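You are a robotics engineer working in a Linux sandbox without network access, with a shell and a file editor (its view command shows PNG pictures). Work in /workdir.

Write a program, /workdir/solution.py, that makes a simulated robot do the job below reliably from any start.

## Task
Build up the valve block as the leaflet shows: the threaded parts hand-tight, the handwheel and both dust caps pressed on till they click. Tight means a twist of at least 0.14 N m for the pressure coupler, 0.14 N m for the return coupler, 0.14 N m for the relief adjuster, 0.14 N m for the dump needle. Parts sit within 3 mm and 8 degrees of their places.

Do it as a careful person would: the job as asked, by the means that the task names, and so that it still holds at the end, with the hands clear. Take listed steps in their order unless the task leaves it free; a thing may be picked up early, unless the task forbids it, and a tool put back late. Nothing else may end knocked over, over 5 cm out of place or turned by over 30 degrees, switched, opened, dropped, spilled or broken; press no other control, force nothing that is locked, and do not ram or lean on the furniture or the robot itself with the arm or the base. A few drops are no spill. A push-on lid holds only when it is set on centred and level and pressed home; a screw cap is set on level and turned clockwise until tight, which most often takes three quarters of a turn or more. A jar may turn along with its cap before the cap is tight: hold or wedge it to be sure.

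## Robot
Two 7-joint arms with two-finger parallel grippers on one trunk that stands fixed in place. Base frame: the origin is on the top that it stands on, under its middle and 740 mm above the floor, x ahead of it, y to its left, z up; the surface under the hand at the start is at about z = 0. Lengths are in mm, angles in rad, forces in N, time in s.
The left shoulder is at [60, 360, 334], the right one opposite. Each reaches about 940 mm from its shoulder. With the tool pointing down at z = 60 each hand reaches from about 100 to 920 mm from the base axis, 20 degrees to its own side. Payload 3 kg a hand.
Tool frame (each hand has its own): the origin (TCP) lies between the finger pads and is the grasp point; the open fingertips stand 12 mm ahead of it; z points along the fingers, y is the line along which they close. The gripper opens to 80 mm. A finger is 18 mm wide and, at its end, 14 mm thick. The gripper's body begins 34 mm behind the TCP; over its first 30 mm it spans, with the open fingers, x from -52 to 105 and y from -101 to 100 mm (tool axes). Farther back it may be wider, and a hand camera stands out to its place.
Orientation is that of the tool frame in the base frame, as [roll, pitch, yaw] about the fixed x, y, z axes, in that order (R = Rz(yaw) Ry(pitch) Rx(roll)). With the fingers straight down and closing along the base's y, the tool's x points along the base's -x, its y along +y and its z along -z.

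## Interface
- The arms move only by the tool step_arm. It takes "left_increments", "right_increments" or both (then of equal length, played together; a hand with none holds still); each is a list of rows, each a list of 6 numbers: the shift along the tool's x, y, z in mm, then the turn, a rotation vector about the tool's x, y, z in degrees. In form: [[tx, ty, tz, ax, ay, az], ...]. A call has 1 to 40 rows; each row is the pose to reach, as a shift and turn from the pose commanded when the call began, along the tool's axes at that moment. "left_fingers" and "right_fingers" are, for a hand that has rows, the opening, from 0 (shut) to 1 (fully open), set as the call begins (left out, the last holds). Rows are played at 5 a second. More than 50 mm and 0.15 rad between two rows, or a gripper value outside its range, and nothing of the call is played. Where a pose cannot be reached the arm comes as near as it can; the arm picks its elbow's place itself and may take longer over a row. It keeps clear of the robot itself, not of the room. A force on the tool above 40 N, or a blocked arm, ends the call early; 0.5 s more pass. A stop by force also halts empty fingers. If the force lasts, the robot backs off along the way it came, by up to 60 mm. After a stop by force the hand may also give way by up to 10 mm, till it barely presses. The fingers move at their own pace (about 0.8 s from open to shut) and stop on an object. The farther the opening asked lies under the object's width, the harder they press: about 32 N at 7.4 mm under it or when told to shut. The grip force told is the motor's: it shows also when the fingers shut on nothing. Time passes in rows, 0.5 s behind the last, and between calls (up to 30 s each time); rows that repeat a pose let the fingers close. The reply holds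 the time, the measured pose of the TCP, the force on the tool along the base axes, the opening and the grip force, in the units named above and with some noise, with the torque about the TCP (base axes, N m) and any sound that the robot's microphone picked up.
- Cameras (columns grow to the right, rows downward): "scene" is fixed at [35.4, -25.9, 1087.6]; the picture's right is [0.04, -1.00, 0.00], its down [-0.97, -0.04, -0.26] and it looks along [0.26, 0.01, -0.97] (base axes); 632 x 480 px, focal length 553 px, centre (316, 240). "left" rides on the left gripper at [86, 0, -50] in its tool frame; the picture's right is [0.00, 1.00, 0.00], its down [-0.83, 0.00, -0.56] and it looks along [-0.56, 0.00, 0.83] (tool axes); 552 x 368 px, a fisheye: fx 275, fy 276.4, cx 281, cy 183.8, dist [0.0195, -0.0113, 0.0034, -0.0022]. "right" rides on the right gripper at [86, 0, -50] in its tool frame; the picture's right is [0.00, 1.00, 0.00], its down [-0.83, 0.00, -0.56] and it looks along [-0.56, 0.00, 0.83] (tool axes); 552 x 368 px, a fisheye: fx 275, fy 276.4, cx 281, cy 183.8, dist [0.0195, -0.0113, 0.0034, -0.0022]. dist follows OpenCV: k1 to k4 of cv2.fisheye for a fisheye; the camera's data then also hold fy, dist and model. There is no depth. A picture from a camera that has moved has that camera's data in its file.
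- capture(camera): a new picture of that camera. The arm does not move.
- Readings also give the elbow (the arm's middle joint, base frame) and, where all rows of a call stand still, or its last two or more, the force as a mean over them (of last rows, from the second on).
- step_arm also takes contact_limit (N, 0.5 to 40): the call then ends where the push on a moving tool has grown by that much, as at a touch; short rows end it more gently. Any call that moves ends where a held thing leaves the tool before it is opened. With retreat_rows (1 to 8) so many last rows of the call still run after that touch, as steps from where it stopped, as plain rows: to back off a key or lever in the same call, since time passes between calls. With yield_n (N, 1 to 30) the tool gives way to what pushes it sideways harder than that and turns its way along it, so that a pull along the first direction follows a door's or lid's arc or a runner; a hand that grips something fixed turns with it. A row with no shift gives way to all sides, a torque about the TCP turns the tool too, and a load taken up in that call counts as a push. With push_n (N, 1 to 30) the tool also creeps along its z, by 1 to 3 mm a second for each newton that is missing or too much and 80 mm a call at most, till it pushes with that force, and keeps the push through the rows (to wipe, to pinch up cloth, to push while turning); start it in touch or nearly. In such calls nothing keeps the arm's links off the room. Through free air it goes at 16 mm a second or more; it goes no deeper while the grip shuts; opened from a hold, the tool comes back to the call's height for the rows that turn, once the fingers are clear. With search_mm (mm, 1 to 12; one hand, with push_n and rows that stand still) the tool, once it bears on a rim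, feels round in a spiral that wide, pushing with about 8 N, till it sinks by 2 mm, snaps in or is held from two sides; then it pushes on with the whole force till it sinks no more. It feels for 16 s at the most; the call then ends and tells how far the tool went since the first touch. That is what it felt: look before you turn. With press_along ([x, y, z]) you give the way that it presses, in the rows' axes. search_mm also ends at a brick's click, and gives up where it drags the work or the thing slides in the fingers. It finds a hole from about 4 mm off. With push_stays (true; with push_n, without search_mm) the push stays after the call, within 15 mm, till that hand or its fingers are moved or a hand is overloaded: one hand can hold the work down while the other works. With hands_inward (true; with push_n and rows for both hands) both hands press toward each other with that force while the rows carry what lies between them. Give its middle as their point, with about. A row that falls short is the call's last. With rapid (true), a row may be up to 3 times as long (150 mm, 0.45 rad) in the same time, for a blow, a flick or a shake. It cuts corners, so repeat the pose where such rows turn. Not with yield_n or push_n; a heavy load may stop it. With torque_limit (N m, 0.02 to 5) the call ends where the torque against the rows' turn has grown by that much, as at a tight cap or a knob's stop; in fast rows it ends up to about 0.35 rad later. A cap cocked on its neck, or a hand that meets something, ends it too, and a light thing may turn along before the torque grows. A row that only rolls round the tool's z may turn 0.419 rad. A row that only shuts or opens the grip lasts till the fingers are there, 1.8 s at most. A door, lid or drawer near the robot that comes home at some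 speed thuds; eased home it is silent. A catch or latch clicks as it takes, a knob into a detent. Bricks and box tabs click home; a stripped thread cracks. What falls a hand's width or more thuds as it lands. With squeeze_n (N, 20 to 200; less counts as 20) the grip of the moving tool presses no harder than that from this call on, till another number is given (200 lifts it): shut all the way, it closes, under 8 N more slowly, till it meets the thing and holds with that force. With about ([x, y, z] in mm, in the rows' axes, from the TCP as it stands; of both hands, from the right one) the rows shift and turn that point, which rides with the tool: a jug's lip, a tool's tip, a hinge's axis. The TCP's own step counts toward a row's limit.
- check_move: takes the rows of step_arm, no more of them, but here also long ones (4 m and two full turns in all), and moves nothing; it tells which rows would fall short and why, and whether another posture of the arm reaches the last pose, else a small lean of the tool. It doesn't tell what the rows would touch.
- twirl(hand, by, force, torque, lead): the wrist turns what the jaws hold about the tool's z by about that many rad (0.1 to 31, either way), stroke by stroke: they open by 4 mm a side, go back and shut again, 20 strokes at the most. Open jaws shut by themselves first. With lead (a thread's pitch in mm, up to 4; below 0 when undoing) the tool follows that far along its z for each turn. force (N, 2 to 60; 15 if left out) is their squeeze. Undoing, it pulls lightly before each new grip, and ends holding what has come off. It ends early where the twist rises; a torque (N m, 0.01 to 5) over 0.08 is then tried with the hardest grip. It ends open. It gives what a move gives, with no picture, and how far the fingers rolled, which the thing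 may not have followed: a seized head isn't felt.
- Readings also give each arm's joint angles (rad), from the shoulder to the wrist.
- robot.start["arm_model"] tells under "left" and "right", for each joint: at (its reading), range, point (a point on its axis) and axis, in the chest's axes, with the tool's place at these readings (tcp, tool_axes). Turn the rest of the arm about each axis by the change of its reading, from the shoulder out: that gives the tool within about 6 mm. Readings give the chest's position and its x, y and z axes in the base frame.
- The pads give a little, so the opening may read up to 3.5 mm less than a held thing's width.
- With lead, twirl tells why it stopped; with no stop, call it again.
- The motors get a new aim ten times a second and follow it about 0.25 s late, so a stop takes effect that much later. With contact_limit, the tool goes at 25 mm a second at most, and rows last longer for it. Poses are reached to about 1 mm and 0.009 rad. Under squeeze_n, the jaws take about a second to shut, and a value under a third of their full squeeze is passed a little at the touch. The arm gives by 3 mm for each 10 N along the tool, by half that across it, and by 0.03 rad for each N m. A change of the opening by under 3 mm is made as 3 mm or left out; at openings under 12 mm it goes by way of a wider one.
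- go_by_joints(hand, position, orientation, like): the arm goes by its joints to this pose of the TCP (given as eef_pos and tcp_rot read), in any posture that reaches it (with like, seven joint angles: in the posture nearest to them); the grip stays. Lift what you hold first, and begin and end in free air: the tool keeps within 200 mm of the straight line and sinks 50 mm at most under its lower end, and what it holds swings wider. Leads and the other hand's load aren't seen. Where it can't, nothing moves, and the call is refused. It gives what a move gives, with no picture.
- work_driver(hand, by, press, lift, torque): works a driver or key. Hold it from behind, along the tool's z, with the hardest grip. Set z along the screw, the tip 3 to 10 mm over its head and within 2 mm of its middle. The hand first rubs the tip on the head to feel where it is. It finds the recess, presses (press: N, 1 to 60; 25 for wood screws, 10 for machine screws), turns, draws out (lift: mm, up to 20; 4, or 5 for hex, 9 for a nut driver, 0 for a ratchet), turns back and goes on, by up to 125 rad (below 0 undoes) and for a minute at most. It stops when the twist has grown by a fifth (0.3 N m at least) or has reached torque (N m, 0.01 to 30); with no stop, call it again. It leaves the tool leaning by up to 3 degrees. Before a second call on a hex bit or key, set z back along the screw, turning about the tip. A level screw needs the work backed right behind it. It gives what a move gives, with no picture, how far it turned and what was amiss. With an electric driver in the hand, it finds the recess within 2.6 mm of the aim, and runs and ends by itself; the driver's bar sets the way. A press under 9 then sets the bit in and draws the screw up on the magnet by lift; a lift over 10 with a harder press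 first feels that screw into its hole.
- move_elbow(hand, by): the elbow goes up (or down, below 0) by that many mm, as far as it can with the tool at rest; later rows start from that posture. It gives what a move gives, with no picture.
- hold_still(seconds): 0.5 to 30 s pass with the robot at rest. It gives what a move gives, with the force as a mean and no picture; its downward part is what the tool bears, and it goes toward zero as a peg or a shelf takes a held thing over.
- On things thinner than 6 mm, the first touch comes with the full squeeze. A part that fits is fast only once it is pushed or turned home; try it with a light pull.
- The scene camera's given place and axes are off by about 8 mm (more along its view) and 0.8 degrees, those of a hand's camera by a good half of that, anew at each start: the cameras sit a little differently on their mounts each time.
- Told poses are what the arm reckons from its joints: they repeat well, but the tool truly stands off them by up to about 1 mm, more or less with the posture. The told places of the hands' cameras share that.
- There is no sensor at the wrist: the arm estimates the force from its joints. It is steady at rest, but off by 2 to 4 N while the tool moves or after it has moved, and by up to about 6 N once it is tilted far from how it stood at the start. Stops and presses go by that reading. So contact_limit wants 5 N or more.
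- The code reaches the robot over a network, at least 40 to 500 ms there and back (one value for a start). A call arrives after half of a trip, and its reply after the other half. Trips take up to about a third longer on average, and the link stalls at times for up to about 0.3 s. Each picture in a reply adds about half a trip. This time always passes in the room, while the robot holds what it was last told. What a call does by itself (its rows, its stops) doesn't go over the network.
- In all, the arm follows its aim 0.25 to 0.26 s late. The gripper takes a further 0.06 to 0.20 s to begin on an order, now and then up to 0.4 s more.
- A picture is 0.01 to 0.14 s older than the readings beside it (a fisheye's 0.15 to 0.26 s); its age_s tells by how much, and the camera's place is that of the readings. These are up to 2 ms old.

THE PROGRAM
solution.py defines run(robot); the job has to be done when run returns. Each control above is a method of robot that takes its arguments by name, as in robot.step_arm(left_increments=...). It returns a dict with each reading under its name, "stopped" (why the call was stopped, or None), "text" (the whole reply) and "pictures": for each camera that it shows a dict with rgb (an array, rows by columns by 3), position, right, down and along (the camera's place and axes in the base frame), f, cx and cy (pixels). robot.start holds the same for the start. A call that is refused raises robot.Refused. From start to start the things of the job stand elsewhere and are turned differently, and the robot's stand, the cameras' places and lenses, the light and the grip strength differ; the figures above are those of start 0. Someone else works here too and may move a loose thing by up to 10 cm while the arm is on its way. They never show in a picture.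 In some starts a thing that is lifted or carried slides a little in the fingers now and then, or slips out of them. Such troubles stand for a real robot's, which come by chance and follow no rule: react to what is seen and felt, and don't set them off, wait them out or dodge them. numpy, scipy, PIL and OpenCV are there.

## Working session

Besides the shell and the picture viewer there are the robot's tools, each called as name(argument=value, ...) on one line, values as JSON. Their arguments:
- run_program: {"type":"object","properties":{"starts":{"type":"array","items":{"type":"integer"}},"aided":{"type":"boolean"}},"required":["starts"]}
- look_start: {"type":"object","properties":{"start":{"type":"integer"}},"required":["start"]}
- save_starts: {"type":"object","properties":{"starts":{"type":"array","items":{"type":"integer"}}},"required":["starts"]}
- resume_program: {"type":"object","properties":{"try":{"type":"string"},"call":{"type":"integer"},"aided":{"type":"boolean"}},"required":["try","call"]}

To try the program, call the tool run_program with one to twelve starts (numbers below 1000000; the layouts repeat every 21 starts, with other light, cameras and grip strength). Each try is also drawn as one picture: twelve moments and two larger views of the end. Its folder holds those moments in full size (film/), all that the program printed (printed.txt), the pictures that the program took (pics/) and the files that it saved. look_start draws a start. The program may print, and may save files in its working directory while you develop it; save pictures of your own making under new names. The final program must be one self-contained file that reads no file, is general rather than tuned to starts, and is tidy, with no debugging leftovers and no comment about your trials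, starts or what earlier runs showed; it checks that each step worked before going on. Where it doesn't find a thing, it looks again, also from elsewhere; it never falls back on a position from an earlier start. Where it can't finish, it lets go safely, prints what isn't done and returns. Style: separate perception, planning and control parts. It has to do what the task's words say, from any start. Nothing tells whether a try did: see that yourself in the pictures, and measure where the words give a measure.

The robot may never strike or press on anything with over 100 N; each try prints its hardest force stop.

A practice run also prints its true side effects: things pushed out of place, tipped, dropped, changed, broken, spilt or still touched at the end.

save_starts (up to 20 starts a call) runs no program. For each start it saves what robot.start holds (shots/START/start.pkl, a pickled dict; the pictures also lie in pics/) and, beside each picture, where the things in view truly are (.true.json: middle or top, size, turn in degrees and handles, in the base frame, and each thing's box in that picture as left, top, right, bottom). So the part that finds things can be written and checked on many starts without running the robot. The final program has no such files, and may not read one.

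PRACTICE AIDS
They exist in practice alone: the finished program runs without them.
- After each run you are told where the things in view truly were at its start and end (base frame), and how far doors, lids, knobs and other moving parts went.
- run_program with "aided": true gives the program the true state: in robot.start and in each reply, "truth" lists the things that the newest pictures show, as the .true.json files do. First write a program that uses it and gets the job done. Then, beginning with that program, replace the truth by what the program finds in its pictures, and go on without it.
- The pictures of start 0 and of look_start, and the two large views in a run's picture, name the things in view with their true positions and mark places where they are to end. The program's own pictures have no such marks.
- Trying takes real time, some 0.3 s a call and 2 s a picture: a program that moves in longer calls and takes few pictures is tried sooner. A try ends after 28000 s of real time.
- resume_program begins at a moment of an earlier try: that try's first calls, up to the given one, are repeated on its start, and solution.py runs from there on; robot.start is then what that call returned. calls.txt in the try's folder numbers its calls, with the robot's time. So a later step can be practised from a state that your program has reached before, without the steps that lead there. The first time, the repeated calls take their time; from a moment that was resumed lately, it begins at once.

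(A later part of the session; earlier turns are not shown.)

View /workdir/runs/035_start205/film.png

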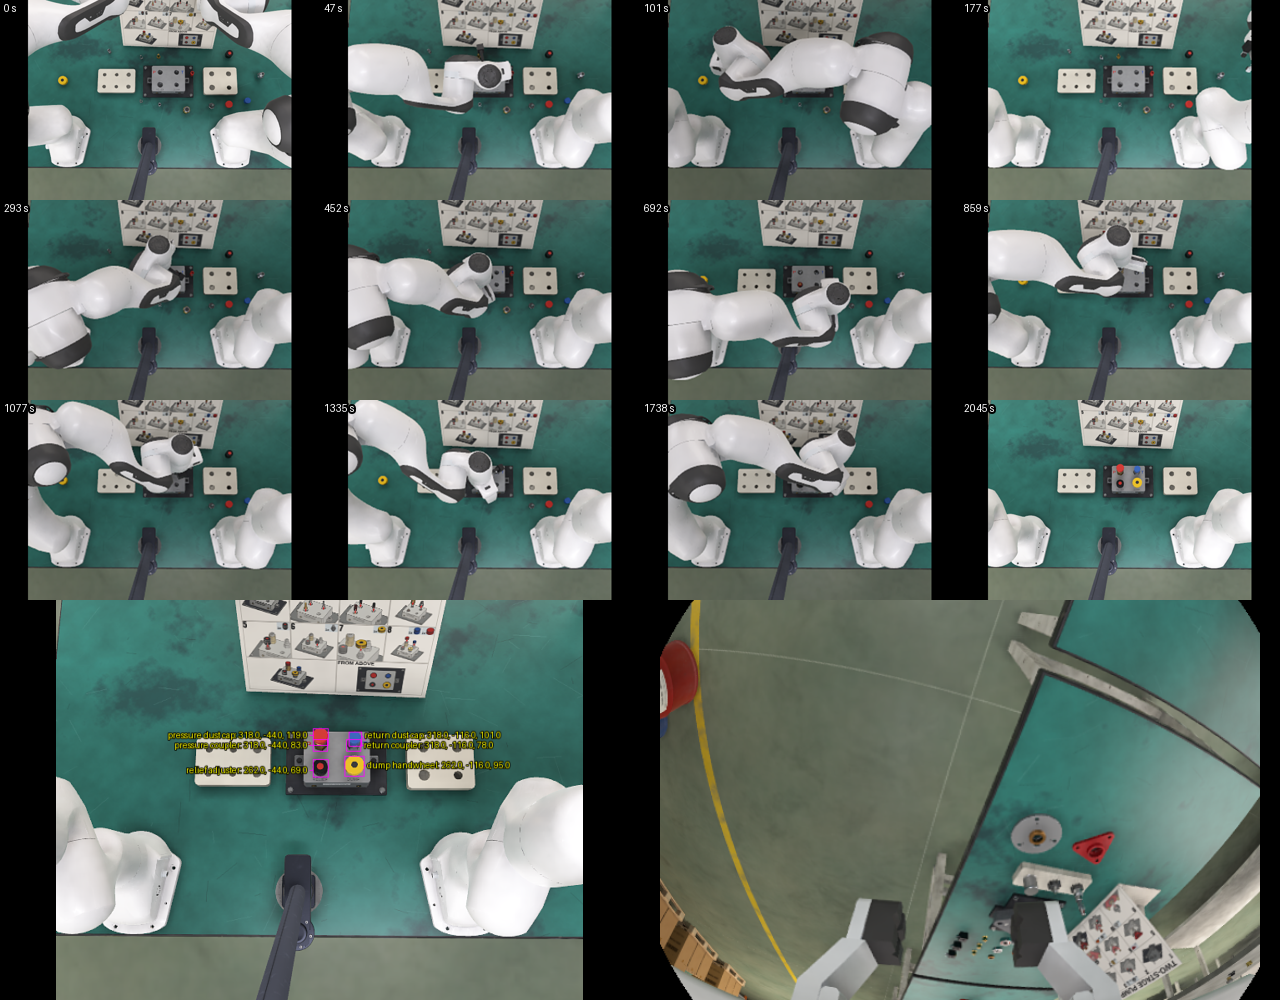

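```bash
cd /workdir && sed -n 1700,2060p solution.py
```

```text
    def hindrance(self, item):
        """The nearest loose part that may keep the hands from this one, and that can itself be moved."""
        distances = {part: np.linalg.norm(part.centre - item.centre) for part in self.bench.loose}
        near = sorted((part for part in distances if 0 < distances[part] < 140), key=distances.get)
        alone = Planner(self.rig, replace(self.bench, loose=[item]))
        if near and (alone.restaging(item) or not self.nudging(item)):
            return next(filter(self.restaging, near), None)
        return None

    def nudging(self, item):
        """A way for one finger of the open hand to push a part out of a tight place, by choice so that it cannot roll.

        The path starts where the push ends.
        """
        ways, lengths = turn("z", np.arange(0, 360, 5))[:, :, 0], np.linspace(RANDOM.uniform(*NUDGE), 0, NUDGE_POSES)
        solids, spheres = self.rig.outline() + self.bench.obstacles([item]), part_spheres(item)
        gaps = distance_to(solids, spheres[:, :3] + (ways[:, None] * lengths[:, None])[:, :, None]) - spheres[:, 3]
        ways = ways[(gaps > np.minimum(gaps[:, -1:], 0) - 1).all((1, 2))]
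        if not len(ways):
            return None
        ways, floor = RANDOM.choice(ways, 2000), self.bench.floor_under(item)
        paths = [[start.shifted(length * way) for length in lengths[:-1]] + way_out(start, UP, CRUISING)
                 for way, start in zip(ways, (finger_behind(item, way, floor) for way in ways))]
        room = distance_to(solids, (item.centre + lengths[0] * ways)[:, None] + np.outer((0, 50), UP))
        rolling = np.abs(np.cross(ways, item.pose.z)[:, 2])
        costs = self.space(HANDS[0], 80).tightness(*stacked([path[NUDGE_POSES - 1:] for path in paths]))
        costs += 8 * rolling - np.minimum(room, 100).sum(1) / 15 + RANDOM.uniform(0, 5, len(ways))
        reaches = [self.reach(hand, self.space(hand, 80, [item]), paths, costs) for hand in HANDS]
        return min(filter(None, reaches), key=lambda reach: reach.cost, default=None)

    def _at_port(self, step, opening, paths, stroke=0):
        """The best way along one of these paths, by an arm that is not folded to its joints' ends if that can be."""
        stack = self.bench.stack(step)
        reaches = [self.reach(hand, self.space(hand, opening, stack), paths, stroke=stroke) for hand in HANDS]
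        return min(filter(None, reaches), default=None,
                   key=lambda reach: reach.cost - 15 * min(self.rig.chains[reach.hand].room(reach.posture), 0.3))

    def turning(self, step):
        """A way to a threaded part in its port with room for a stroke, which ends at the path's start."""
        for stroke, lift in product(STROKES, (0, 2)):
            tool = self.bench.seat(step, step.home + step.kind.grip + lift)
            paths = [[pointing_down(tool, yaw - back) for back in np.arange(stroke, 0, -10)]
                     + way_out(pointing_down(tool, yaw), UP, self.headroom()) for yaw in range(-180, 180, 10)]
            reach = self._at_port(step, step.kind.twirl_opening, paths, stroke)
            if reach:
                return reach
        return None

    def touching(self, step):
        """A way for the fingers down onto the top of a part in its port, and to both sides of one that drops in."""
        tool = self.bench.seat(step, max(step.home + step.kind.height + 1, BLOCK.size[2] + FINGERTIP + 2.5))
        opening = (2 * step.kind.radius + 12) * (step.fastening == "none")
        return self._at_port(step, opening, [way_out(pointing_down(tool, yaw), UP, self.headroom()) for yaw in YAWS])


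# ======================================================================================
# Control: the robot's moves and readings
# ======================================================================================

class Slipped(Trouble):
    """The part that was held has left the fingers."""


class Blocked(Trouble):
    """The arm cannot go where it was to go; it stands in free air."""


class Rig:
    """The robot's controls, in terms of poses in the base frame."""

    def __init__(self, robot):
        self.robot, self.reply, self.sounds = robot, robot.start, ""
        self.chains = {hand: Chain(hand, robot.start) for hand in HANDS}
        self.mounts = {hand: CAMERA for hand in HANDS}
        self.aims = {hand: self.pose(hand) for hand in HANDS}        # rows count from the pose last commanded
        self.passed = {hand: [] for hand in HANDS}
        self.refused = {hand: [] for hand in HANDS}                  # postures that the arms could not go to
        self.barred = []                                             # tool poses that they could not follow a path to
        self.mast = mast_solids()
        self.feet = [solid for chain in self.chains.values() for solid in foot_solids(chain.shoulder)]
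        self.guards = [solid for chain in self.chains.values() for solid in guard_solids(chain.shoulder)]

    def outline(self):
        """The parts of the robot that never move out of a camera's way."""
        columns = [cylinder(level(*chain.shoulder[:2]), 65, 140, 400) for chain in self.chains.values()]
        return self.mast + self.feet + columns

    def pose(self, hand):
        return Pose(np.array(self.reply[f"{hand}_eef_pos"], float),
                    Rotation.from_euler("xyz", self.reply[f"{hand}_tcp_rot"]).as_matrix())

    def posture(self, hand):
        return np.array(self.reply[f"{hand}_joint angles"], float)

    def width(self, hand):
        return self.reply[f"{hand}_width"]

    def ask(self, control, **arguments):
        """Call one of the robot's controls, and note what it heard."""
        try:
            reply = getattr(self.robot, control)(**arguments)
        except self.robot.Refused as refusal:
            raise Blocked(f"the robot refused: {refusal}") from None
        self.sounds += str(reply.get("heard", ""))
        return reply

    def order(self, control, **arguments):
        """Give one order. Returns why it was stopped, or an empty text."""
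        self.reply = self.ask(control, **arguments)
        stop = self.reply["stopped"] or ""
        if "left the tool" in stop:
            self.aims = {hand: self.pose(hand) for hand in HANDS}
            raise Slipped("the part slipped out of the fingers")
        return stop

    def travel(self, hand, space, posture):
        """Go to a posture by the joints, round whatever is in the way."""
        trouble = Blocked("found no clear way for the arm")
        for margin, stride in ((15, 1.6), (25, 0.6), (6, 0.6)):
            route = space.route(self.posture(hand), posture, margin, self.passed[hand][-12:])
            try:
                for waypoint in route or ():
                    self._stride(hand, waypoint, stride)
                if route:
                    return
            except Blocked as refusal:
                trouble = refusal
        self.refused[hand].append(posture)
        raise trouble

    def _stride(self, hand, goal, stride):
        self.passed[hand].append(self.posture(hand))
        postures = np.linspace(self.posture(hand), goal, int(np.abs(goal - self.posture(hand)).max() / stride) + 2)
        for before, posture in zip(postures, postures[1:]):
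            stop = self._step(hand, posture)
            if stop:
                self.refused[hand].append(goal)
                self._step(hand, before)
                raise Trouble(stop)

    def _step(self, hand, posture):
        """Goes by the joints; a short way that is refused so, near the robot's body, may still be open to rows."""
        try:
            return self._by_joints(hand, posture)
        except Blocked:
            span = np.abs(posture - self.posture(hand)).max()
            if span > 0.65:
                raise
        path = [self.chains[hand].tool(q) for q in np.linspace(self.posture(hand), posture, int(span / 0.018) + 3)[1:]]
        return self._ended(hand, path[-1], self._rows(hand, self.check(hand, path), None))

    def _by_joints(self, hand, posture):
        tool = self.chains[hand].tool(posture)
        stop = self.order("go_by_joints", hand=hand, position=tool.p.tolist(), like=posture.tolist(),
                          orientation=Rotation.from_matrix(tool.R).as_euler("xyz").tolist())
        return self._ended(hand, self.pose(hand) if stop else tool, stop)

    def _ended(self, hand, aim, stop):
        """Notes the pose that a hand is now told to hold; after a stop by force, that is where it stands."""
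        self.aims[hand] = self.pose(hand) if "now the measured one" in stop else aim
        return stop

    def check(self, hand, path):
        """Asks whether the tool can follow these poses from where it stands. Returns the rows for them."""
        rows = np.array([figures_of(self.aims[hand].inverse() @ pose) for pose in path])
        if "fall short" in self.ask("check_move", **{f"{hand}_increments": rows.tolist()})["text"]:
            self.barred.append(path[-1])
            raise Blocked("the hand would fall short of its work")
        return rows

    def glide(self, hand, goal, pace=15.0, opening=None, **options):
        """Move the tool straight to a pose, by `pace` mm a row. Returns why it stopped short, if it did."""
        start = self.aims[hand]
        whole = figures_of(start.inverse() @ goal)
        count = 1 + int(max(np.linalg.norm(whole[:3]) / pace, np.linalg.norm(whole[3:]) / 8))
        stop = self._rows(hand, np.outer(np.linspace(0, 1, min(count, 40) + 1)[1:], whole), opening, **options)
        share = figures_of(start.inverse() @ self.pose(hand)) @ whole / max(whole @ whole, 1e-6) if stop else 1
        return self._ended(hand, start @ nudged(np.clip(share, 0, 1) * whole), stop)

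    def lower(self, hand, goal, above, pace, limit):
        """Brings the tool from so far above down to a pose, making up on the way for how it lags behind its aim.

        It stops where it meets a force over the limit. Returns how far above the goal it ends.
        """
        lag = np.zeros(3)
        for point in (goal.shifted(above + 7 * unit(above)), goal.shifted(above)):
            self.glide(hand, point.shifted(lag), 8)
            lag += np.clip(point.p - self.pose(hand).p, -1, 1)
        self.glide(hand, goal.shifted(lag), pace, contact_limit=limit)
        return (self.pose(hand).p - goal.p) @ unit(above)

    def fingers(self, hand, opening):
        """Open or shut the fingers, with the tool at rest. Returns the opening that they come to."""
        self._ended(hand, self.aims[hand], self._rows(hand, np.zeros((1, 6)), opening))
        return self.width(hand)

    def roll_to(self, hand, R):
        """Turn the tool about its own axis till it stands like this. Returns why it stopped short, if it did."""
        angle = figures_of(Pose(np.zeros(3), self.aims[hand].R.T @ R))[5]
        stop = self._rows(hand, np.outer(np.linspace(0, angle, int(abs(angle) / 23) + 2)[1:], np.eye(6)[5]), None)
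        return self._ended(hand, self.aims[hand] @ level(0, 0, 0, angle), stop)

    def twirl(self, hand, angle):
        """Turn what stands between the fingers along its thread, and let go. Returns why it stopped, if it did."""
        start = self.aims[hand]
        stop = self.order("twirl", hand=hand, by=np.radians(angle), force=25, torque=TIGHT, lead=THREAD_PITCH)
        advance = THREAD_PITCH * self.reply.get("fingers rolled", 0) / (2 * np.pi)
        aim = start @ level(0, 0, advance, figures_of(start.inverse() @ self.pose(hand))[5])
        if np.linalg.norm(self.pose(hand).p - aim.p) > 4.5:
            return self._ended(hand, self.pose(hand), stop or "the hand has left its place")
        return self._ended(hand, aim, stop)

    def _rows(self, hand, rows, opening, **options):
        if opening is not None:
            options[f"{hand}_fingers"] = float(np.clip(opening / 80, 0, 1))
        return self.order("step_arm", **{f"{hand}_increments": rows.tolist()}, **options)

    def view(self, hand):
        self.order("hold_still", seconds=0.5)
        picture = self.ask("capture", camera=hand)["pictures"][hand]
        return View(hand, picture, self.pose(hand), self.mounts[hand], self.width(hand))


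class Arms:
    """Brings a hand to its work and back; the other arm is parked meanwhile."""

    def __init__(self, rig, plan):
        self.rig, self.plan = rig, plan

    def rise(self, height):
        for hand in HANDS:
            tool = self.rig.pose(hand)
            if tool.p[2] < height:
                self.rig.glide(hand, tool.shifted((height - tool.p[2]) * UP), 25)

    def park(self, hand):
        if np.abs(self.rig.posture(hand) - PARKED).max() > 0.3:
            self.rig.travel(hand, self.plan.airspace(hand, 80, None, self.rig.posture(other(hand))), PARKED)

    def go(self, reach, held=None):
        self.park(other(reach.hand))
        self.rig.travel(reach.hand, self.plan.airspace(reach.hand, self.rig.width(reach.hand), held), reach.posture)

    @contextmanager
    def at(self, planning, held=None):
        """The hand hovers over its work, and comes back there however the work ends.

        planning() searches for a reach at random; it is asked anew where it finds none, or one that the arm refuses.
        """
        for _ in range(8):
            reach = planning() or planning()
            if not reach:
                raise Blocked("found no room for the hand at its work")
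            with suppress(Blocked):
                self.go(reach, held)
                self.rig.check(reach.hand, reach.path[::-1])
                break
        else:
            raise Blocked("found no way for the hand to its work")
        try:
            yield reach
        finally:
            self.withdraw(reach)

    def withdraw(self, reach):
        """Brings the hand back out to free air; where it is held fast, it lets go first."""
        if self.rig.glide(reach.hand, reach.hover, 10):
            self.rig.fingers(reach.hand, self.rig.width(reach.hand) + RELEASE_GAP)
            self.rig.glide(reach.hand, reach.hover, 10)


# ======================================================================================
# Control: looking round
# ======================================================================================

class Lost(Trouble):
    """A part is nowhere to be found."""


class Lookout:
    """Takes the cameras to where they are needed, and keeps what is known of the bench up to date."""

    def __init__(self, arms):
        self.arms, self.rig, self.plan, self.bench = arms, arms.rig, arms.plan, arms.plan.bench
        self.trail = []                      # where parts were last seen or held before they went missing

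    def watch(self, points, distance, times, most, **wishes):
        """Views of these points; from farther off where the arms cannot get so near."""
        views = []
        for factor in (1, 1.4, 1.9):
            for reach in self.plan.viewpoints(points, factor * distance, times, most, **wishes):
                with suppress(Trouble):
                    self.arms.go(reach)
                    if self.rig.width(reach.hand) < 75:
                        self.rig.fingers(reach.hand, 80)
                    views.append(self.rig.view(reach.hand))
            if len(views) >= 2:
                break
        return views

    def clues(self, views, wary=True):
        if not views:
            raise Blocked("cannot bring a camera to where it is needed")
        return [Clues(view, self.bench, self.rig.outline(), wary) for view in views]

    def find_fixtures(self):
        """Finds the block and the leaflet, and calibrates the cameras on the block and the boards."""
        bench, views = self.bench, []
        for _ in range(3):
            bench.leaflet = None
            views += self.watch(grid(range(150, 701, 50), range(-500, 501, 50), (40,)), 520, 2, 4)
            bench.block = find_block(views)
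            if bench.block:
                calibrate(views, bench, self.rig.mounts)
                bench.leaflet = find_leaflet(views, bench.block)
            if bench.leaflet:
                holes, close = np.array([hole.pose.p + 2 * UP for hole in bench.holes()]), []
                for hand, side in zip(HANDS, (1, -1)):
                    close += self.watch(holes[side * (holes[:, 1] - bench.block.p[1]) > -100], 180, 4, 6, hands=[hand])
                if calibrate(views + close, bench, self.rig.mounts) > 0.7:
                    bench.leaflet = find_leaflet(views + close, bench.block) or bench.leaflet
                    return close
        raise Trouble("cannot find the valve block and its leaflet")

    def places(self, low, high, spacing):
        """Points just over the bench, between these corners, where a part could be."""
        first, last = self.bench.block.p + MAT
        low, high = np.maximum(low, first), np.minimum(high, last)
        points = grid(*(np.arange(a + (b - a) % spacing / 2, b, spacing) for a, b in zip(low[:2], high[:2])), (0,))
        points[:, 2] = self.bench.floor(points) + 12
        return points[distance_to(self.rig.outline() + self.bench.stand(), points) > 10]

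    def survey(self, area, most, views=()):
        """Finds all loose parts in an area afresh, with up to so many new views."""
        low, high = self.bench.block.p + area
        clues = self.clues([*views, *self.watch(self.places(low, high, 40), 270, 2, most)])
        self.bench.loose.clear()
        review(clues, self.bench)
        discover(clues, self.bench, low, high)

    def search(self, kind):
        """Looks for a missing part: round where it was last, then everywhere."""
        for spot, radius in [(spot, 120) for spot in self.trail[:-3:-1]] + [(spot, 240) for spot in self.trail[-1:]]:
            clues = self.clues(self.watch(self.places(spot - radius, spot + radius, 30), 230, 3, radius // 24))
            review(clues, self.bench)
            discover(clues, self.bench, spot - radius, spot + radius)
            if kind not in self.bench.missing():
                return
        self.survey(MAT, 28)

    def inspect(self, item):
        """Looks at a loose part from close by. Returns it as it is seen there, or None, and the clues."""
        body = item.pose.apply(grid((-5, 5), (-5, 5), np.linspace(5, item.kind.height, 3)))
        points = np.r_[self.places(item.centre - 45, item.centre + 45, 30), body]
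        endwise = item.pose.z if item.kind.hollow and not item.stands else None
        clues = self.clues(self.watch(points, 160, 2, 2, along=endwise))
        self.bench.loose.remove(item)
        review(clues, self.bench)
        unclaimed = deepcopy(clues)
        discover(clues, self.bench, item.centre - 30, item.centre + 30, item.kind)
        there = [seen for seen in self.bench.loose_of(item.kind) if np.linalg.norm(seen.centre - item.centre) < 25]
```

```bash
cd /workdir && sed -n 2060,2410p solution.py
```

```text
        there = [seen for seen in self.bench.loose_of(item.kind) if np.linalg.norm(seen.centre - item.centre) < 25]
        return (there[-1] if there else None), unclaimed

    def locate(self, kind):
        """A loose part of this kind, just seen from close by, and the clues that show it.

        One that has come to lie on the block is in the way there, and so is taken before its twin.
        """
        for searches in range(SEARCHES):
            if searches or kind in self.bench.missing():
                self.search(kind)
            for _ in range(3):
                best = max(self.bench.loose_of(kind), key=lambda item: (item.bottom > 50, item.match), default=None)
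                if best:
                    item, clues = self.inspect(best)
                    if item:
                        return item, clues
                    self.trail.append(best.centre)
        raise Lost(f"cannot find the {kind.name}")

    def lose(self, item):
        """Notes that a loose part has left its place."""
        self.bench.loose.remove(item)
        self.trail.append(item.centre)

    def confirm(self, hand, item, clues):
        """A part that is about to be picked, as these clues and a last view from the hand over it show it."""
        last, = self.clues([self.rig.view(hand)], clues[0].wary)
        for known in self.bench.loose + self.bench.fitted:
            if known is not item:
                last.claim(known)
        seen = refit([last], item)
        aside = np.linalg.norm(np.cross(seen.centre - item.centre, unit(item.centre - last.view.camera.p)))
        if seen.match < 0 or (seen.match > CLEAR_MATCH and aside > 3.5):
            self.lose(item)
            raise Trouble(f"the {item.kind.name} is no longer where it was")
        return refit(clues + [last], item)

    def unseen(self, items):
        """Those of these parts on the block that a new look does not show at their places."""
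        tops = np.array([item.pose.apply((item.kind.height + 3) * UP) for item in items])
        clues = self.clues(self.watch(tops, 170, 2, 3), False)
        return [item for item in items if refit(clues, item).match < FAINT_MATCH]

    def examine(self, item):
        """Finds out how a part stands that is known to be on its port. Returns the clues that show it."""
        points = item.centre + grid((-15, 15), (-15, 15), (item.kind.height / 2,))
        clues = self.clues(self.watch(points, 150, 2, 2), False)
        item.pose = fit_part(clues, item, SLIDE, ((2, 4), (0.8, 1), (0.4, 1))).pose
        return clues


# ======================================================================================
# Control: handling the parts
# ======================================================================================

class Balked(Trouble):
    """The fingers could not get round a part as planned."""


@dataclass
class Load:
    """A part between a hand's fingers, with its pose in the tool frame, and the transfer that it is part of."""
    hand: str
    part: Item
    width: float
    transfer: Reach


class Fitter:
    """Picks parts up, sets them in or down, screws them tight, presses them home and feels how they sit."""

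    def __init__(self, lookout):
        self.lookout, self.arms, self.rig = lookout, lookout.arms, lookout.rig
        self.plan, self.bench = lookout.plan, lookout.bench
        self.load = None

    def pick(self, item, clues, planning):
        """Takes a part up in the way that planning() gives. Returns the targets that it is then meant for."""
        rig = self.rig
        with self.arms.at(planning) as reach:
            hand, grasp, way = reach.hand, reach.grasp, reach.hover.p - reach.goal.p
            above = way * min(1, (item.top + 4 - lowest(reach.goal, FINGER_SPHERES)) / way[2])
            rig.glide(hand, reach.goal.shifted(above + 12 * unit(way)), opening=grasp.opening)
            goal = self.lookout.confirm(hand, item, clues).pose @ item.pose.inverse() @ reach.goal
            if rig.lower(hand, goal, above, 5, 8) > 1.5 or np.linalg.norm(rig.pose(hand).p - goal.p) > 3:
                rig.barred.append(reach.goal)
                raise Balked(f"the hand did not get all the way down to the {item.kind.name}")
            width = rig.fingers(hand, 0)
            if width > 2 and not grasp.fits(width):
                rig.fingers(hand, grasp.opening)
                raise Balked(f"the fingers did not close on the {item.kind.name} as they should")
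            self.lookout.lose(item)
            if width <= 2:
                raise Trouble(f"the fingers closed on nothing where the {item.kind.name} seemed to be")
            self.load = Load(hand, grasp.held(reach.goal), rig.width(hand), reach)
        if not -5 < rig.width(hand) - self.load.width < RELEASE_GAP / 2:
            raise Slipped(f"the {item.kind.name} did not come up with the hand")
        return reach.targets

    def nudge(self, item):
        """Pushes a loose part with one finger to where there is more room to take it."""
        rig = self.rig
        with self.arms.at(lambda: self.plan.nudging(item)) as reach:
            hand, start = reach.hand, reach.path[NUDGE_POSES - 1]
            rig.fingers(hand, 80)
            if rig.lower(hand, start, 25 * UP, 5, 8) < 1.5:
                rig.glide(hand, reach.goal, 5, contact_limit=8)
                item.pose = item.pose.shifted((rig.pose(hand).p - start.p) * (0.9, 0.9, 0))
                rig.glide(hand, start)

    def _carrying(self, targets):
        """The way to one of the targets; at need the one that was planned with the pick, or else the way back."""
        load = self.load
        known = load.transfer.onward if targets is load.transfer.targets else load.transfer
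        return self.arms.at(lambda: self.plan.placing(load.hand, load.part, load.width, targets) or known, load.part)

    def _release(self):
        load, self.load = self.load, None
        self.rig.fingers(load.hand, load.width + RELEASE_GAP)
        return Item(load.part.kind, self.rig.pose(load.hand) @ load.part.pose)

    def set_down(self, targets):
        with self._carrying(targets) as reach:
            self.rig.lower(reach.hand, reach.goal.shifted(-1.0 * UP), 20 * UP, 1.5, 6)
            self.bench.loose.append(self._release())

    def put_by(self):
        """Sets the held part down on a free place as it stood before, or else on what is under the hand."""
        hand, part = self.load.hand, self.load.transfer.grasp.part
        tilt = round(part.tilt) if part.stands else 90 + part.kind.lean
        try:
            self.set_down(self.plan.free_targets(part.kind, tilt, part.centre))
        except Blocked:
            tool = self.rig.pose(hand)
            self.rig.glide(hand, tool.shifted(-tool.p[2] * UP), 10, contact_limit=6)
            self.lookout.trail.append(self._release().centre)
            self.rig.glide(hand, tool)

    def insert(self, step, seats):
        """Sets the held part in or on its port, feeling round where it does not go in at once, and lets go."""
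        rig, load = self.rig, self.load
        with self._carrying(seats) as reach:
            hand, foot = reach.hand, reach.goal @ load.part.pose
            above = (self.bench.mouth(step) + 6 - foot.p[2]) * UP
            rig.glide(hand, reach.goal.shifted(above + 12 * UP), 10)
            middle = reach.goal.shifted(block_drift(rig.view(hand), self.bench))
            shortfalls = []
            for aside in PROBES:
                shortfalls.append(rig.lower(hand, middle.shifted(aside), above, 1.5, 7))
                if shortfalls[-1] < 2.5 or rig.glide(hand, middle.shifted(aside + above), 5, contact_limit=20):
                    break                    # it is in, or the thread has caught it already
            else:
                if min(shortfalls) > 6:
                    raise Trouble(f"the {step} does not go in")
                rig.lower(hand, middle.shifted(PROBES[np.argmin(shortfalls)]), above, 1.5, 7)
            self._release()

    def screw(self, step):
        """Turns a threaded part clockwise, stroke by stroke. Returns whether it got tight."""
        with self.arms.at(lambda: self.plan.turning(step)) as reach:
            hand, rig, stroke = reach.hand, self.rig, reach.stroke
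            travel = step.entry - step.home
            rig.glide(hand, Pose(reach.goal.p + travel * UP, reach.hover.R), 8, step.kind.twirl_opening)
            for _ in range(int(360 * (travel / THREAD_PITCH + 3) / stroke)):
                stop = rig.twirl(hand, stroke) or rig.roll_to(hand, reach.hover.R)
                if stop:
                    rig.fingers(hand, step.kind.twirl_opening)
                    if "rose to the torque" in stop or "hold nothing" in stop:
                        return "rose to the torque" in stop
                    rig.refused[hand].append(reach.posture)
                    raise Trouble(f"the turning was stopped: {stop}")
        return False

    def gauge(self, step):
        """Feels with the shut fingertips how high a part stands in its port; presses a push fit home first.

        Returns the height of its foot, or None where it is not there.
        """
        rig, kind = self.rig, step.kind
        with self.arms.at(lambda: self.plan.touching(step)) as reach:
            hand = reach.hand

            def touch(foot, pace, force):
                """Heads for the part's top as if its foot were this high; returns how high that turns out to be."""
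                depth = reach.goal.p[2] - FINGERTIP - kind.height - foot
                touched = rig.glide(hand, reach.goal.shifted(-depth * UP), pace, contact_limit=force)
                return rig.pose(hand).p[2] - FINGERTIP - kind.height if touched else foot

            rig.glide(hand, reach.hover, opening=0)
            foot = touch(step.entry + 2, 3, 8)
            if foot < step.entry + 3.5:
                foot = touch(step.home - 8, 0.6, 8)
            if step.fastening == "press" and step.home - 2 < foot < step.entry + 3.5:
                foot = touch(step.home - 15, 0.5, PRESS_FORCE)
            if step.fastening == "none" and abs(foot - step.home) < 3:
                rig.glide(hand, reach.goal.shifted(18 * UP))
                rig.fingers(hand, 2 * kind.radius + 12)
                rig.glide(hand, reach.goal, 5, contact_limit=8)
                girth = rig.fingers(hand, 0)
                rig.fingers(hand, 2 * kind.radius + 12)
                if abs(girth - 2 * kind.radius_at(kind.height) + 0.8) > 2:
                    return None
            return foot if foot > step.home - 3 else None


# ======================================================================================
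# The job
# ======================================================================================

class Job:
    """The leaflet's steps in their order, each checked and tried anew where it went wrong."""

    def __init__(self, robot):
        self.rig, self.bench = Rig(robot), Bench()
        self.plan = Planner(self.rig, self.bench)
        self.arms = Arms(self.rig, self.plan)
        self.lookout = Lookout(self.arms)
        self.fitter = Fitter(self.lookout)
        self.done = []
        self.placed = None                   # the current step's part, once it is at its port

    def build(self):
        self.arms.rise(350)
        self.lookout.survey(WORK_AREA, 20, self.lookout.find_fixtures())
        for step in STEPS:
            self.fit(step)
            self.done.append(step)
        self.look_over()

    def look_over(self):
        """Strikes off a step whose part, the topmost at its port, is at the end neither seen nor felt there."""
        steps = dict(zip(self.bench.fitted, STEPS))
        for item in self.lookout.unseen(list({step.port: item for item, step in steps.items()}.values())):
            if self.fitter.gauge(steps[item]) is None:
                self.done.remove(steps[item])

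    def fit(self, step):
        self.rig.barred, self.rig.sounds = [], ""
        for _ in range(ATTEMPTS):
            try:
                if not self.placed:
                    self.bring(step)
                return self.fasten(step)
            except Lost:
                raise
            except Trouble as trouble:
                print(f"{step}: {trouble}")
                self.empty_hand(step, isinstance(trouble, Slipped))
        raise Trouble(f"gave up on the {step}")

    def bring(self, step):
        """Fetches the step's part and sets it at its port, by way of another place if it lies awkwardly."""
        seats, balks = self.plan.seat_targets(step), 0
        for _ in range(6):
            item, clues = self.lookout.locate(step.kind)
            try:
                targets = self.fitter.pick(item, clues, lambda: self.plan.fetching(item, seats))
            except (Balked, Blocked) as trouble:
                print(f"{step}: {trouble}")
                balks += 1
                if isinstance(trouble, Blocked) or balks % 3 == 0:
                    self.make_room(item)
                continue
            if targets is seats:
                self.fitter.insert(step, seats)
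                return self.note_placed(step)
            self.fitter.set_down(targets)
        raise Trouble(f"cannot get a fitting grip on the {step.kind.name}")

    def make_room(self, item):
        """Moves a neighbour aside that keeps the hands from a part, or else the part itself."""
        neighbour = self.plan.hindrance(item)
        if not neighbour:
            return self.fitter.nudge(item)
        neighbour, clues = self.lookout.inspect(neighbour)
        if neighbour:
            self.move_aside(neighbour, clues)

    def move_aside(self, item, clues):
        self.fitter.set_down(self.fitter.pick(item, clues, lambda: self.plan.restaging(item)))

    def note_placed(self, step):
        self.placed = Item(step.kind, self.bench.seat(step, step.home if step.fastening == "none" else step.entry))
        self.bench.fitted.append(self.placed)

    def note_gone(self):
        self.bench.fitted.remove(self.placed)
        self.lookout.trail.append(self.placed.centre)
        self.placed = None

    def fasten(self, step):
        """Screws or presses the placed part home, and checks how it sits."""
        tight = step.fastening != "screw" or self.fitter.screw(step)
        foot = self.fitter.gauge(step)
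        if foot is None:
            self.note_gone()
            raise Trouble("it is not in its port")
        if foot > max(step.home + SEAT_TOLERANCE, step.entry * (step.fastening == "screw")):
            self.take_back(step, foot)
            raise Trouble(f"it stood {foot - step.home:.0f} mm too high")
        if not tight or foot > step.home + SEAT_TOLERANCE:
            raise Trouble("it is not tight yet")
        if step.fastening == "press" and "snap" not in self.rig.sounds:
            raise Trouble("it has not clicked yet")
        self.placed.pose, self.placed = self.bench.seat(step, step.home), None

    def take_back(self, step, foot):
        """Takes a part that sits badly off its port, for a fresh start."""
        self.note_gone()
        item = Item(step.kind, self.bench.seat(step, foot))
        self.bench.loose.append(item)
        try:
            self.move_aside(item, self.lookout.examine(item))
        finally:
            if item in self.bench.loose:
                self.bench.loose.remove(item)
                self.note_placed(step)

    def empty_hand(self, step, slipped):
        """Sets down what is still held, or notes where it fell."""
        load = self.fitter.load
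        if load and not slipped:
            with suppress(Trouble):
                self.fitter.put_by()
        if self.fitter.load:
            spot = self.rig.pose(load.hand).p
            self.lookout.trail.append(spot)
            self.fitter.load = None
            self.rig.fingers(load.hand, 80)
            if load.part.kind is step.kind and np.linalg.norm((spot - self.bench.seat(step, 0).p)[:2]) < 20:
                self.note_placed(step)

    def finish(self):
        for hand in HANDS:
            with suppress(Trouble):
                self.arms.park(hand)


def run(robot):
    job = Job(robot)
    try:
        job.build()
    except Trouble as trouble:
        print(f"Stopped: {trouble}.")
    finally:
        job.finish()
        left = [str(step) for step in STEPS if step not in job.done]
        print("Not done: " + ", ".join(left) + "." if left else "The valve block is built up.")
```

run_program(starts=[208,209,210,211,212,213,214])

```text
start 208: the program ran to its end; ended at 1896 s after 880 calls; force stops 0; side effects: none; picture: runs/036_start208/film.png
truly, at the start (base frame, mm): check poppet middle [168.0, 56.0, 21.0], turned 45.0 degrees; check spring middle [263.0, 222.0, 16.0], turned -70.0 degrees; check poppet middle [437.0, -16.0, 21.0], turned 61.0 degrees; check spring middle [183.0, 133.0, 16.0], turned 133.0 degrees; relief poppet middle [361.0, -232.0, 31.0], turned -156.0 degrees; relief spring middle [375.0, 5.0, 16.0], turned -117.0 degrees; pressure coupler middle [397.0, -494.0, 33.0], turned -65.0 degrees; return coupler middle [398.0, -592.0, 28.0], turned 118.0 degrees; relief adjuster middle [294.0, -314.0, 16.0], turned -180.0 degrees; dump needle middle [124.0, -157.0, 28.0], turned -80.0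 degrees; pressure dust cap middle [181.0, -247.0, 9.0], turned -2.0 degrees; return dust cap middle [427.0, -419.0, 12.0], turned -44.0 degrees; dump handwheel middle [160.0, -44.0, 9.0], turned -5.0 degrees; leaflet middle [606.0, -162.0, 133.0], turned -81.0 degrees; coupler board middle [290.0, -415.0, 12.0], turned -90.0 degrees; poppet board middle [290.0, 55.0, 10.0], turned -90.0 degrees
truly, at the end (base frame, mm): pressure coupler middle [318.0, -144.0, 83.0], turned 13.0 degrees; return coupler middle [318.0, -216.0, 78.0], turned 73.0 degrees; relief adjuster middle [262.0, -144.0, 69.0], turned -116.0 degrees; pressure dust cap middle [318.0, -144.0, 117.0], turned 13.0 degrees; return dust cap middle [318.0, -216.0, 100.0], turned 19.0 degrees; dump handwheel middle [262.0, -216.0, 95.0], turned 10.0 degrees
The valve block is built up.

start 209: the program ran to its end; ended at 1877 s after 867 calls; force stops 0; side effects: none; picture: runs/036_start209/film.png
truly, at the start (base frame, mm): check poppet middle [393.0, 302.0, 21.0], turned -19.0 degrees; check spring middle [482.0, 527.0, 16.0], turned 171.0 degrees; check poppet middle [187.0, 448.0, 21.0], turned -52.0 degrees; relief poppet middle [383.0, 219.0, 21.0], turned -114.0 degrees; relief spring middle [401.0, 66.0, 16.0], turned 130.0 degrees; pressure coupler middle [234.0, -266.0, 33.0], turned 70.0 degrees; return coupler middle [148.0, 10.0, 28.0], turned -77.0 degrees; relief adjuster middle [230.0, -216.0, 19.0], turned 78.0 degrees; dump needle middle [388.0, -228.0, 28.0], turned -32.0 degrees; pressure dust cap middle [306.0, -279.0, 9.0], turned 78.0 degrees; return dust cap middle [88.0, 3.0, 12.0], turned -83.0 degrees; dump handwheel middle [474.0, 343.0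, 9.0], turned -137.0 degrees; leaflet middle [565.0, 1.0, 133.0], turned -96.0 degrees; poppet board middle [290.0, 355.0, 10.0], turned -90.0 degrees; coupler board middle [290.0, -115.0, 12.0], turned -90.0 degrees
truly, at the end (base frame, mm): pressure coupler middle [318.0, 156.0, 83.0], turned 118.0 degrees; return coupler middle [318.0, 84.0, 78.0], turned -92.0 degrees; relief adjuster middle [262.0, 156.0, 69.0], turned -25.0 degrees; pressure dust cap middle [318.0, 156.0, 119.0], turned 93.0 degrees; return dust cap middle [318.0, 84.0, 100.0], turned -90.0 degrees; dump handwheel middle [262.0, 84.0, 95.0], turned -167.0 degrees
The valve block is built up.

start 210: the program ran to its end; ended at 2017 s after 823 calls; force stops 0; side effects: none; picture: runs/036_start210/film.png
truly, at the start (base frame, mm): check poppet middle [424.0, 314.0, 21.0], turned -2.0 degrees; check spring middle [391.0, 259.0, 16.0], turned 79.0 degrees; check poppet middle [437.0, 181.0, 21.0], turned 113.0 degrees; check spring middle [161.0, -33.0, 16.0], turned -72.0 degrees; relief poppet middle [190.0, 76.0, 21.0], turned 13.0 degrees; relief spring middle [235.0, -189.0, 26.0], turned 8.0 degrees; pressure coupler middle [331.0, -434.0, 33.0], turned -158.0 degrees; return coupler middle [362.0, -494.0, 28.0], turned 168.0 degrees; relief adjuster middle [212.0, -446.0, 19.0], turned 11.0 degrees; dump needle middle [479.0, -335.0, 28.0], turned -171.0 degrees; pressure dust cap middle [146.0, -213.0, 9.0], turned 122.0 degrees; return dust cap middle [400.0, -244.0, 12.0], turned -155.0 degrees; dump handwheel middle [269.0, 311.0, 9.0], turned -121.0 degrees; leaflet middle [577.0, -70.0, 133.0], turned -103.0 degrees; coupler board middle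 [290.0, -315.0, 12.0], turned -90.0 degrees; poppet board middle [290.0, 155.0, 10.0], turned -90.0 degrees
truly, at the end (base frame, mm): pressure coupler middle [318.0, -44.0, 83.0], turned -98.0 degrees; return coupler middle [318.0, -116.0, 78.0], turned -133.0 degrees; relief adjuster middle [262.0, -44.0, 69.0], turned -148.0 degrees; dump needle middle [262.0, -116.0, 70.0], turned -66.0 degrees; pressure dust cap middle [318.0, -44.0, 119.0], turned 152.0 degrees; return dust cap middle [318.0, -116.0, 101.0], turned -140.0 degrees; dump handwheel middle [262.0, -116.0, 95.0], turned -86.0 degrees
The valve block is built up.

start 211: the program ran to its end; ended at 2145 s after 1009 calls; force stops 0; side effects: none; picture: runs/036_start211/film.png
truly, at the start (base frame, mm): check spring middle [264.0, 50.0, 26.0], turned 174.0 degrees; check poppet middle [361.0, -67.0, 31.0], turned -152.0 degrees; check spring middle [423.0, 80.0, 16.0], turned 175.0 degrees; relief poppet middle [107.0, -31.0, 21.0], turned -39.0 degrees; relief spring middle [195.0, 88.0, 8.0], turned -108.0 degrees; pressure coupler middle [158.0, 24.0, 33.0], turned 179.0 degrees; return coupler middle [400.0, -24.0, 28.0], turned 177.0 degrees; relief adjuster middle [324.0, -448.0, 19.0], turned 131.0 degrees; dump needle middle [510.0, -371.0, 28.0], turned 92.0 degrees; pressure dust cap middle [75.0, -95.0, 9.0], turned 168.0 degrees; return dust cap middle [176.0, -231.0, 12.0], turned 59.0 degrees; dump handwheel middle [445.0, 297.0, 9.0], turned 76.0 degrees; leaflet middle [580.0, -86.0, 133.0], turned -96.0 degrees; coupler board middle [290.0, -265.0, 12.0], turned -90.0 degrees; poppet board middle [290.0, 205.0, 10.0], turned -90.0 degrees
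truly, at the end (base frame, mm): pressure coupler middle [318.0, 6.0, 83.0], turned 153.0 degrees; return coupler middle [318.0, -66.0, 78.0], turned 176.0 degrees; relief adjuster middle [262.0, 6.0, 69.0], turned 149.0 degrees; dump needle middle [262.0, -66.0, 70.0], turned 122.0 degrees; pressure dust cap middle [318.0, 6.0, 119.0], turned -117.0 degrees; return dust cap middle [318.0, -66.0, 101.0], turned 93.0 degrees; dump handwheel middle [262.0, -66.0, 95.0], turned 9.0 degrees
return coupler at T: the part slipped out of the fingers
relief adjuster at RELIEF: the part slipped out of the fingers
relief adjuster at RELIEF: the part slipped out of the fingers
The valve block is built up.

start 212: the program ran to its end; ended at 2073 s after 938 calls; force stops 0; side effects: none; picture: runs/036_start212/film.png
truly, at the start (base frame, mm): check poppet middle [161.0, 189.0, 21.0], turned 149.0 degrees; check spring middle [382.0, 403.0, 16.0], turned 43.0 degrees; check poppet middle [174.0, 70.0, 21.0], turned -49.0 degrees; check spring middle [278.0, 505.0, 16.0], turned -15.0 degrees; relief poppet middle [326.0, 480.0, 21.0], turned -1.0 degrees; relief spring middle [381.0, 312.0, 16.0], turned -68.0 degrees; pressure coupler middle [328.0, -244.0, 33.0], turned -69.0 degrees; return coupler middle [228.0, -323.0, 28.0], turned -61.0 degrees; relief adjuster middle [394.0, 217.0, 19.0], turned 38.0 degrees; dump needle middle [108.0, -59.0, 28.0], turned -46.0 degrees; pressure dust cap middle [506.0, -195.0, 9.0], turned 37.0 degrees; return dust cap middle [140.0, -165.0, 12.0], turned -93.0 degrees; dump handwheel middle [438.0, 460.0, 9.0], turned 48.0 degrees; leaflet middle [546.0, 96.0, 133.0], turned -88.0 degrees; poppet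 board middle [290.0, 355.0, 10.0], turned -90.0 degrees; coupler board middle [290.0, -115.0, 12.0], turned -90.0 degrees
truly, at the end (base frame, mm): pressure coupler middle [318.0, 156.0, 83.0], turned -22.0 degrees; return coupler middle [318.0, 84.0, 78.0], turned -88.0 degrees; relief adjuster middle [262.0, 156.0, 69.0], turned 39.0 degrees; dump needle middle [262.0, 84.0, 70.0], turned -35.0 degrees; pressure dust cap middle [318.0, 156.0, 117.0], turned 85.0 degrees; return dust cap middle [318.0, 84.0, 101.0], turned -49.0 degrees; dump handwheel middle [262.0, 84.0, 95.0], turned 3.0 degrees
return coupler at T: stopped in row 9 (left hand): the arm was blocked (arm near the other arm); the commanded pose is now the measured one
pressure dust cap at P: the pressure dust cap is no longer where it was
The valve block is built up.

start 213: the program ran to its end; ended at 1874 s after 913 calls; force stops 0; side effects: none; picture: runs/036_start213/film.png
truly, at the start (base frame, mm): check poppet middle [284.0, 235.0, 21.0], turned 29.0 degrees; check spring middle [294.0, 183.0, 16.0], turned 27.0 degrees; check poppet middle [335.0, 217.0, 21.0], turned 87.0 degrees; check spring middle [131.0, 2.0, 16.0], turned -128.0 degrees; relief poppet middle [234.0, 233.0, 21.0], turned 120.0 degrees; relief spring middle [184.0, 37.0, 16.0], turned 58.0 degrees; pressure coupler middle [150.0, -224.0, 33.0], turned -22.0 degrees; return coupler middle [192.0, -439.0, 28.0], turned 120.0 degrees; relief adjuster middle [158.0, -101.0, 19.0], turned -24.0 degrees; dump needle middle [189.0, -540.0, 28.0], turned -138.0 degrees; pressure dust cap middle [245.0, -594.0, 9.0], turned 62.0 degrees; return dust cap middle [418.0, -401.0, 12.0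], turned 145.0 degrees; dump handwheel middle [418.0, 40.0, 9.0], turned -44.0 degrees; leaflet middle [584.0, -285.0, 133.0], turned -91.0 degrees; coupler board middle [290.0, -415.0, 12.0], turned -90.0 degrees
truly, at the end (base frame, mm): pressure coupler middle [318.0, -144.0, 83.0], turned -5.0 degrees; return coupler middle [318.0, -216.0, 78.0], turned 180.0 degrees; relief adjuster middle [262.0, -144.0, 69.0], turned 8.0 degrees; dump needle middle [262.0, -216.0, 70.0], turned -61.0 degrees; pressure dust cap middle [318.0, -144.0, 119.0], turned 139.0 degrees; return dust cap middle [318.0, -216.0, 100.0], turned 54.0 degrees; dump handwheel middle [262.0, -216.0, 95.0], turned -104.0 degrees
The valve block is built up.

start 214: the program ran to its end; ended at 2271 s after 969 calls; force stops 0; side effects: none; picture: runs/036_start214/film.png
truly, at the start (base frame, mm): check poppet middle [383.0, 320.0, 21.0], turned -33.0 degrees; check spring middle [456.0, 175.0, 16.0], turned -87.0 degrees; relief spring middle [268.0, 343.0, 16.0], turned -54.0 degrees; pressure coupler middle [415.0, 3.0, 33.0], turned -125.0 degrees; return coupler middle [309.0, -193.0, 38.0], turned -174.0 degrees; relief adjuster middle [250.0, -184.0, 29.0], turned 99.0 degrees; dump needle middle [343.0, -478.0, 28.0], turned 75.0 degrees; pressure dust cap middle [412.0, -60.0, 9.0], turned 68.0 degrees; return dust cap middle [240.0, -440.0, 12.0], turned -65.0 degrees; dump handwheel middle [94.0, 61.0, 9.0], turned 66.0 degrees; leaflet middle [584.0, -138.0, 133.0], turned -84.0 degrees; coupler board middle [290.0, -315.0, 12.0], turned -90.0 degrees; poppet board middle [290.0, 155.0, 10.0], turned -90.0 degrees
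truly, at the end (base frame, mm): pressure coupler middle [318.0, -44.0, 83.0], turned -137.0 degrees; return coupler middle [318.0, -116.0, 78.0], turned -159.0 degrees; relief adjuster middle [262.0, -44.0, 69.0], turned 85.0 degrees; dump needle middle [262.0, -116.0, 70.0], turned 122.0 degrees; pressure dust cap middle [318.0, -44.0, 117.0], turned 53.0 degrees; return dust cap middle [318.0, -116.0, 100.0], turned -47.0 degrees; dump handwheel middle [262.0, -116.0, 95.0], turned 96.0 degrees
relief poppet at RELIEF: the part slipped out of the fingers
check spring at T: the part slipped out of the fingers
The valve block is built up.
```

```bash
cd /workdir && ls runs/036_start212 | head -20; cat runs/036_start212/printed.txt; head -5 runs/036_start212/calls.txt | cut -c1-300; grep -n -i -E "block|stopp" runs/036_start212/calls.txt | cut -c1-300 | head; ls runs/036_start212/film; ls runs/036_start212/pics | wc -l; grep -l "near the other arm" runs/*/printed.txt runs/*/log.txt 2>/dev/null
```

```text
calls.txt
film
film.png
pics
printed.txt
solution.py
return coupler at T: stopped in row 9 (left hand): the arm was blocked (arm near the other arm); the commanded pose is now the measured one
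pressure dust cap at P: the pressure dust cap is no longer where it was
The valve block is built up.
1 0.8 s step_arm
2 2.3 s step_arm
3 5.1 s go_by_joints
4 7.6 s go_by_joints
5 9.3 s go_by_joints
00_0s.png
01_48s.png
02_113s.png
03_180s.png
04_293s.png
05_460s.png
06_708s.png
07_884s.png
08_1094s.png
09_1349s.png
10_1749s.png
11_2073s.png
208
runs/029_start7/printed.txt
runs/036_start212/printed.txt
runs/029_start18/log.txt
runs/029_start7/log.txt
runs/029_start8/log.txt
runs/030_start105/log.txt
runs/033_start116/log.txt
```

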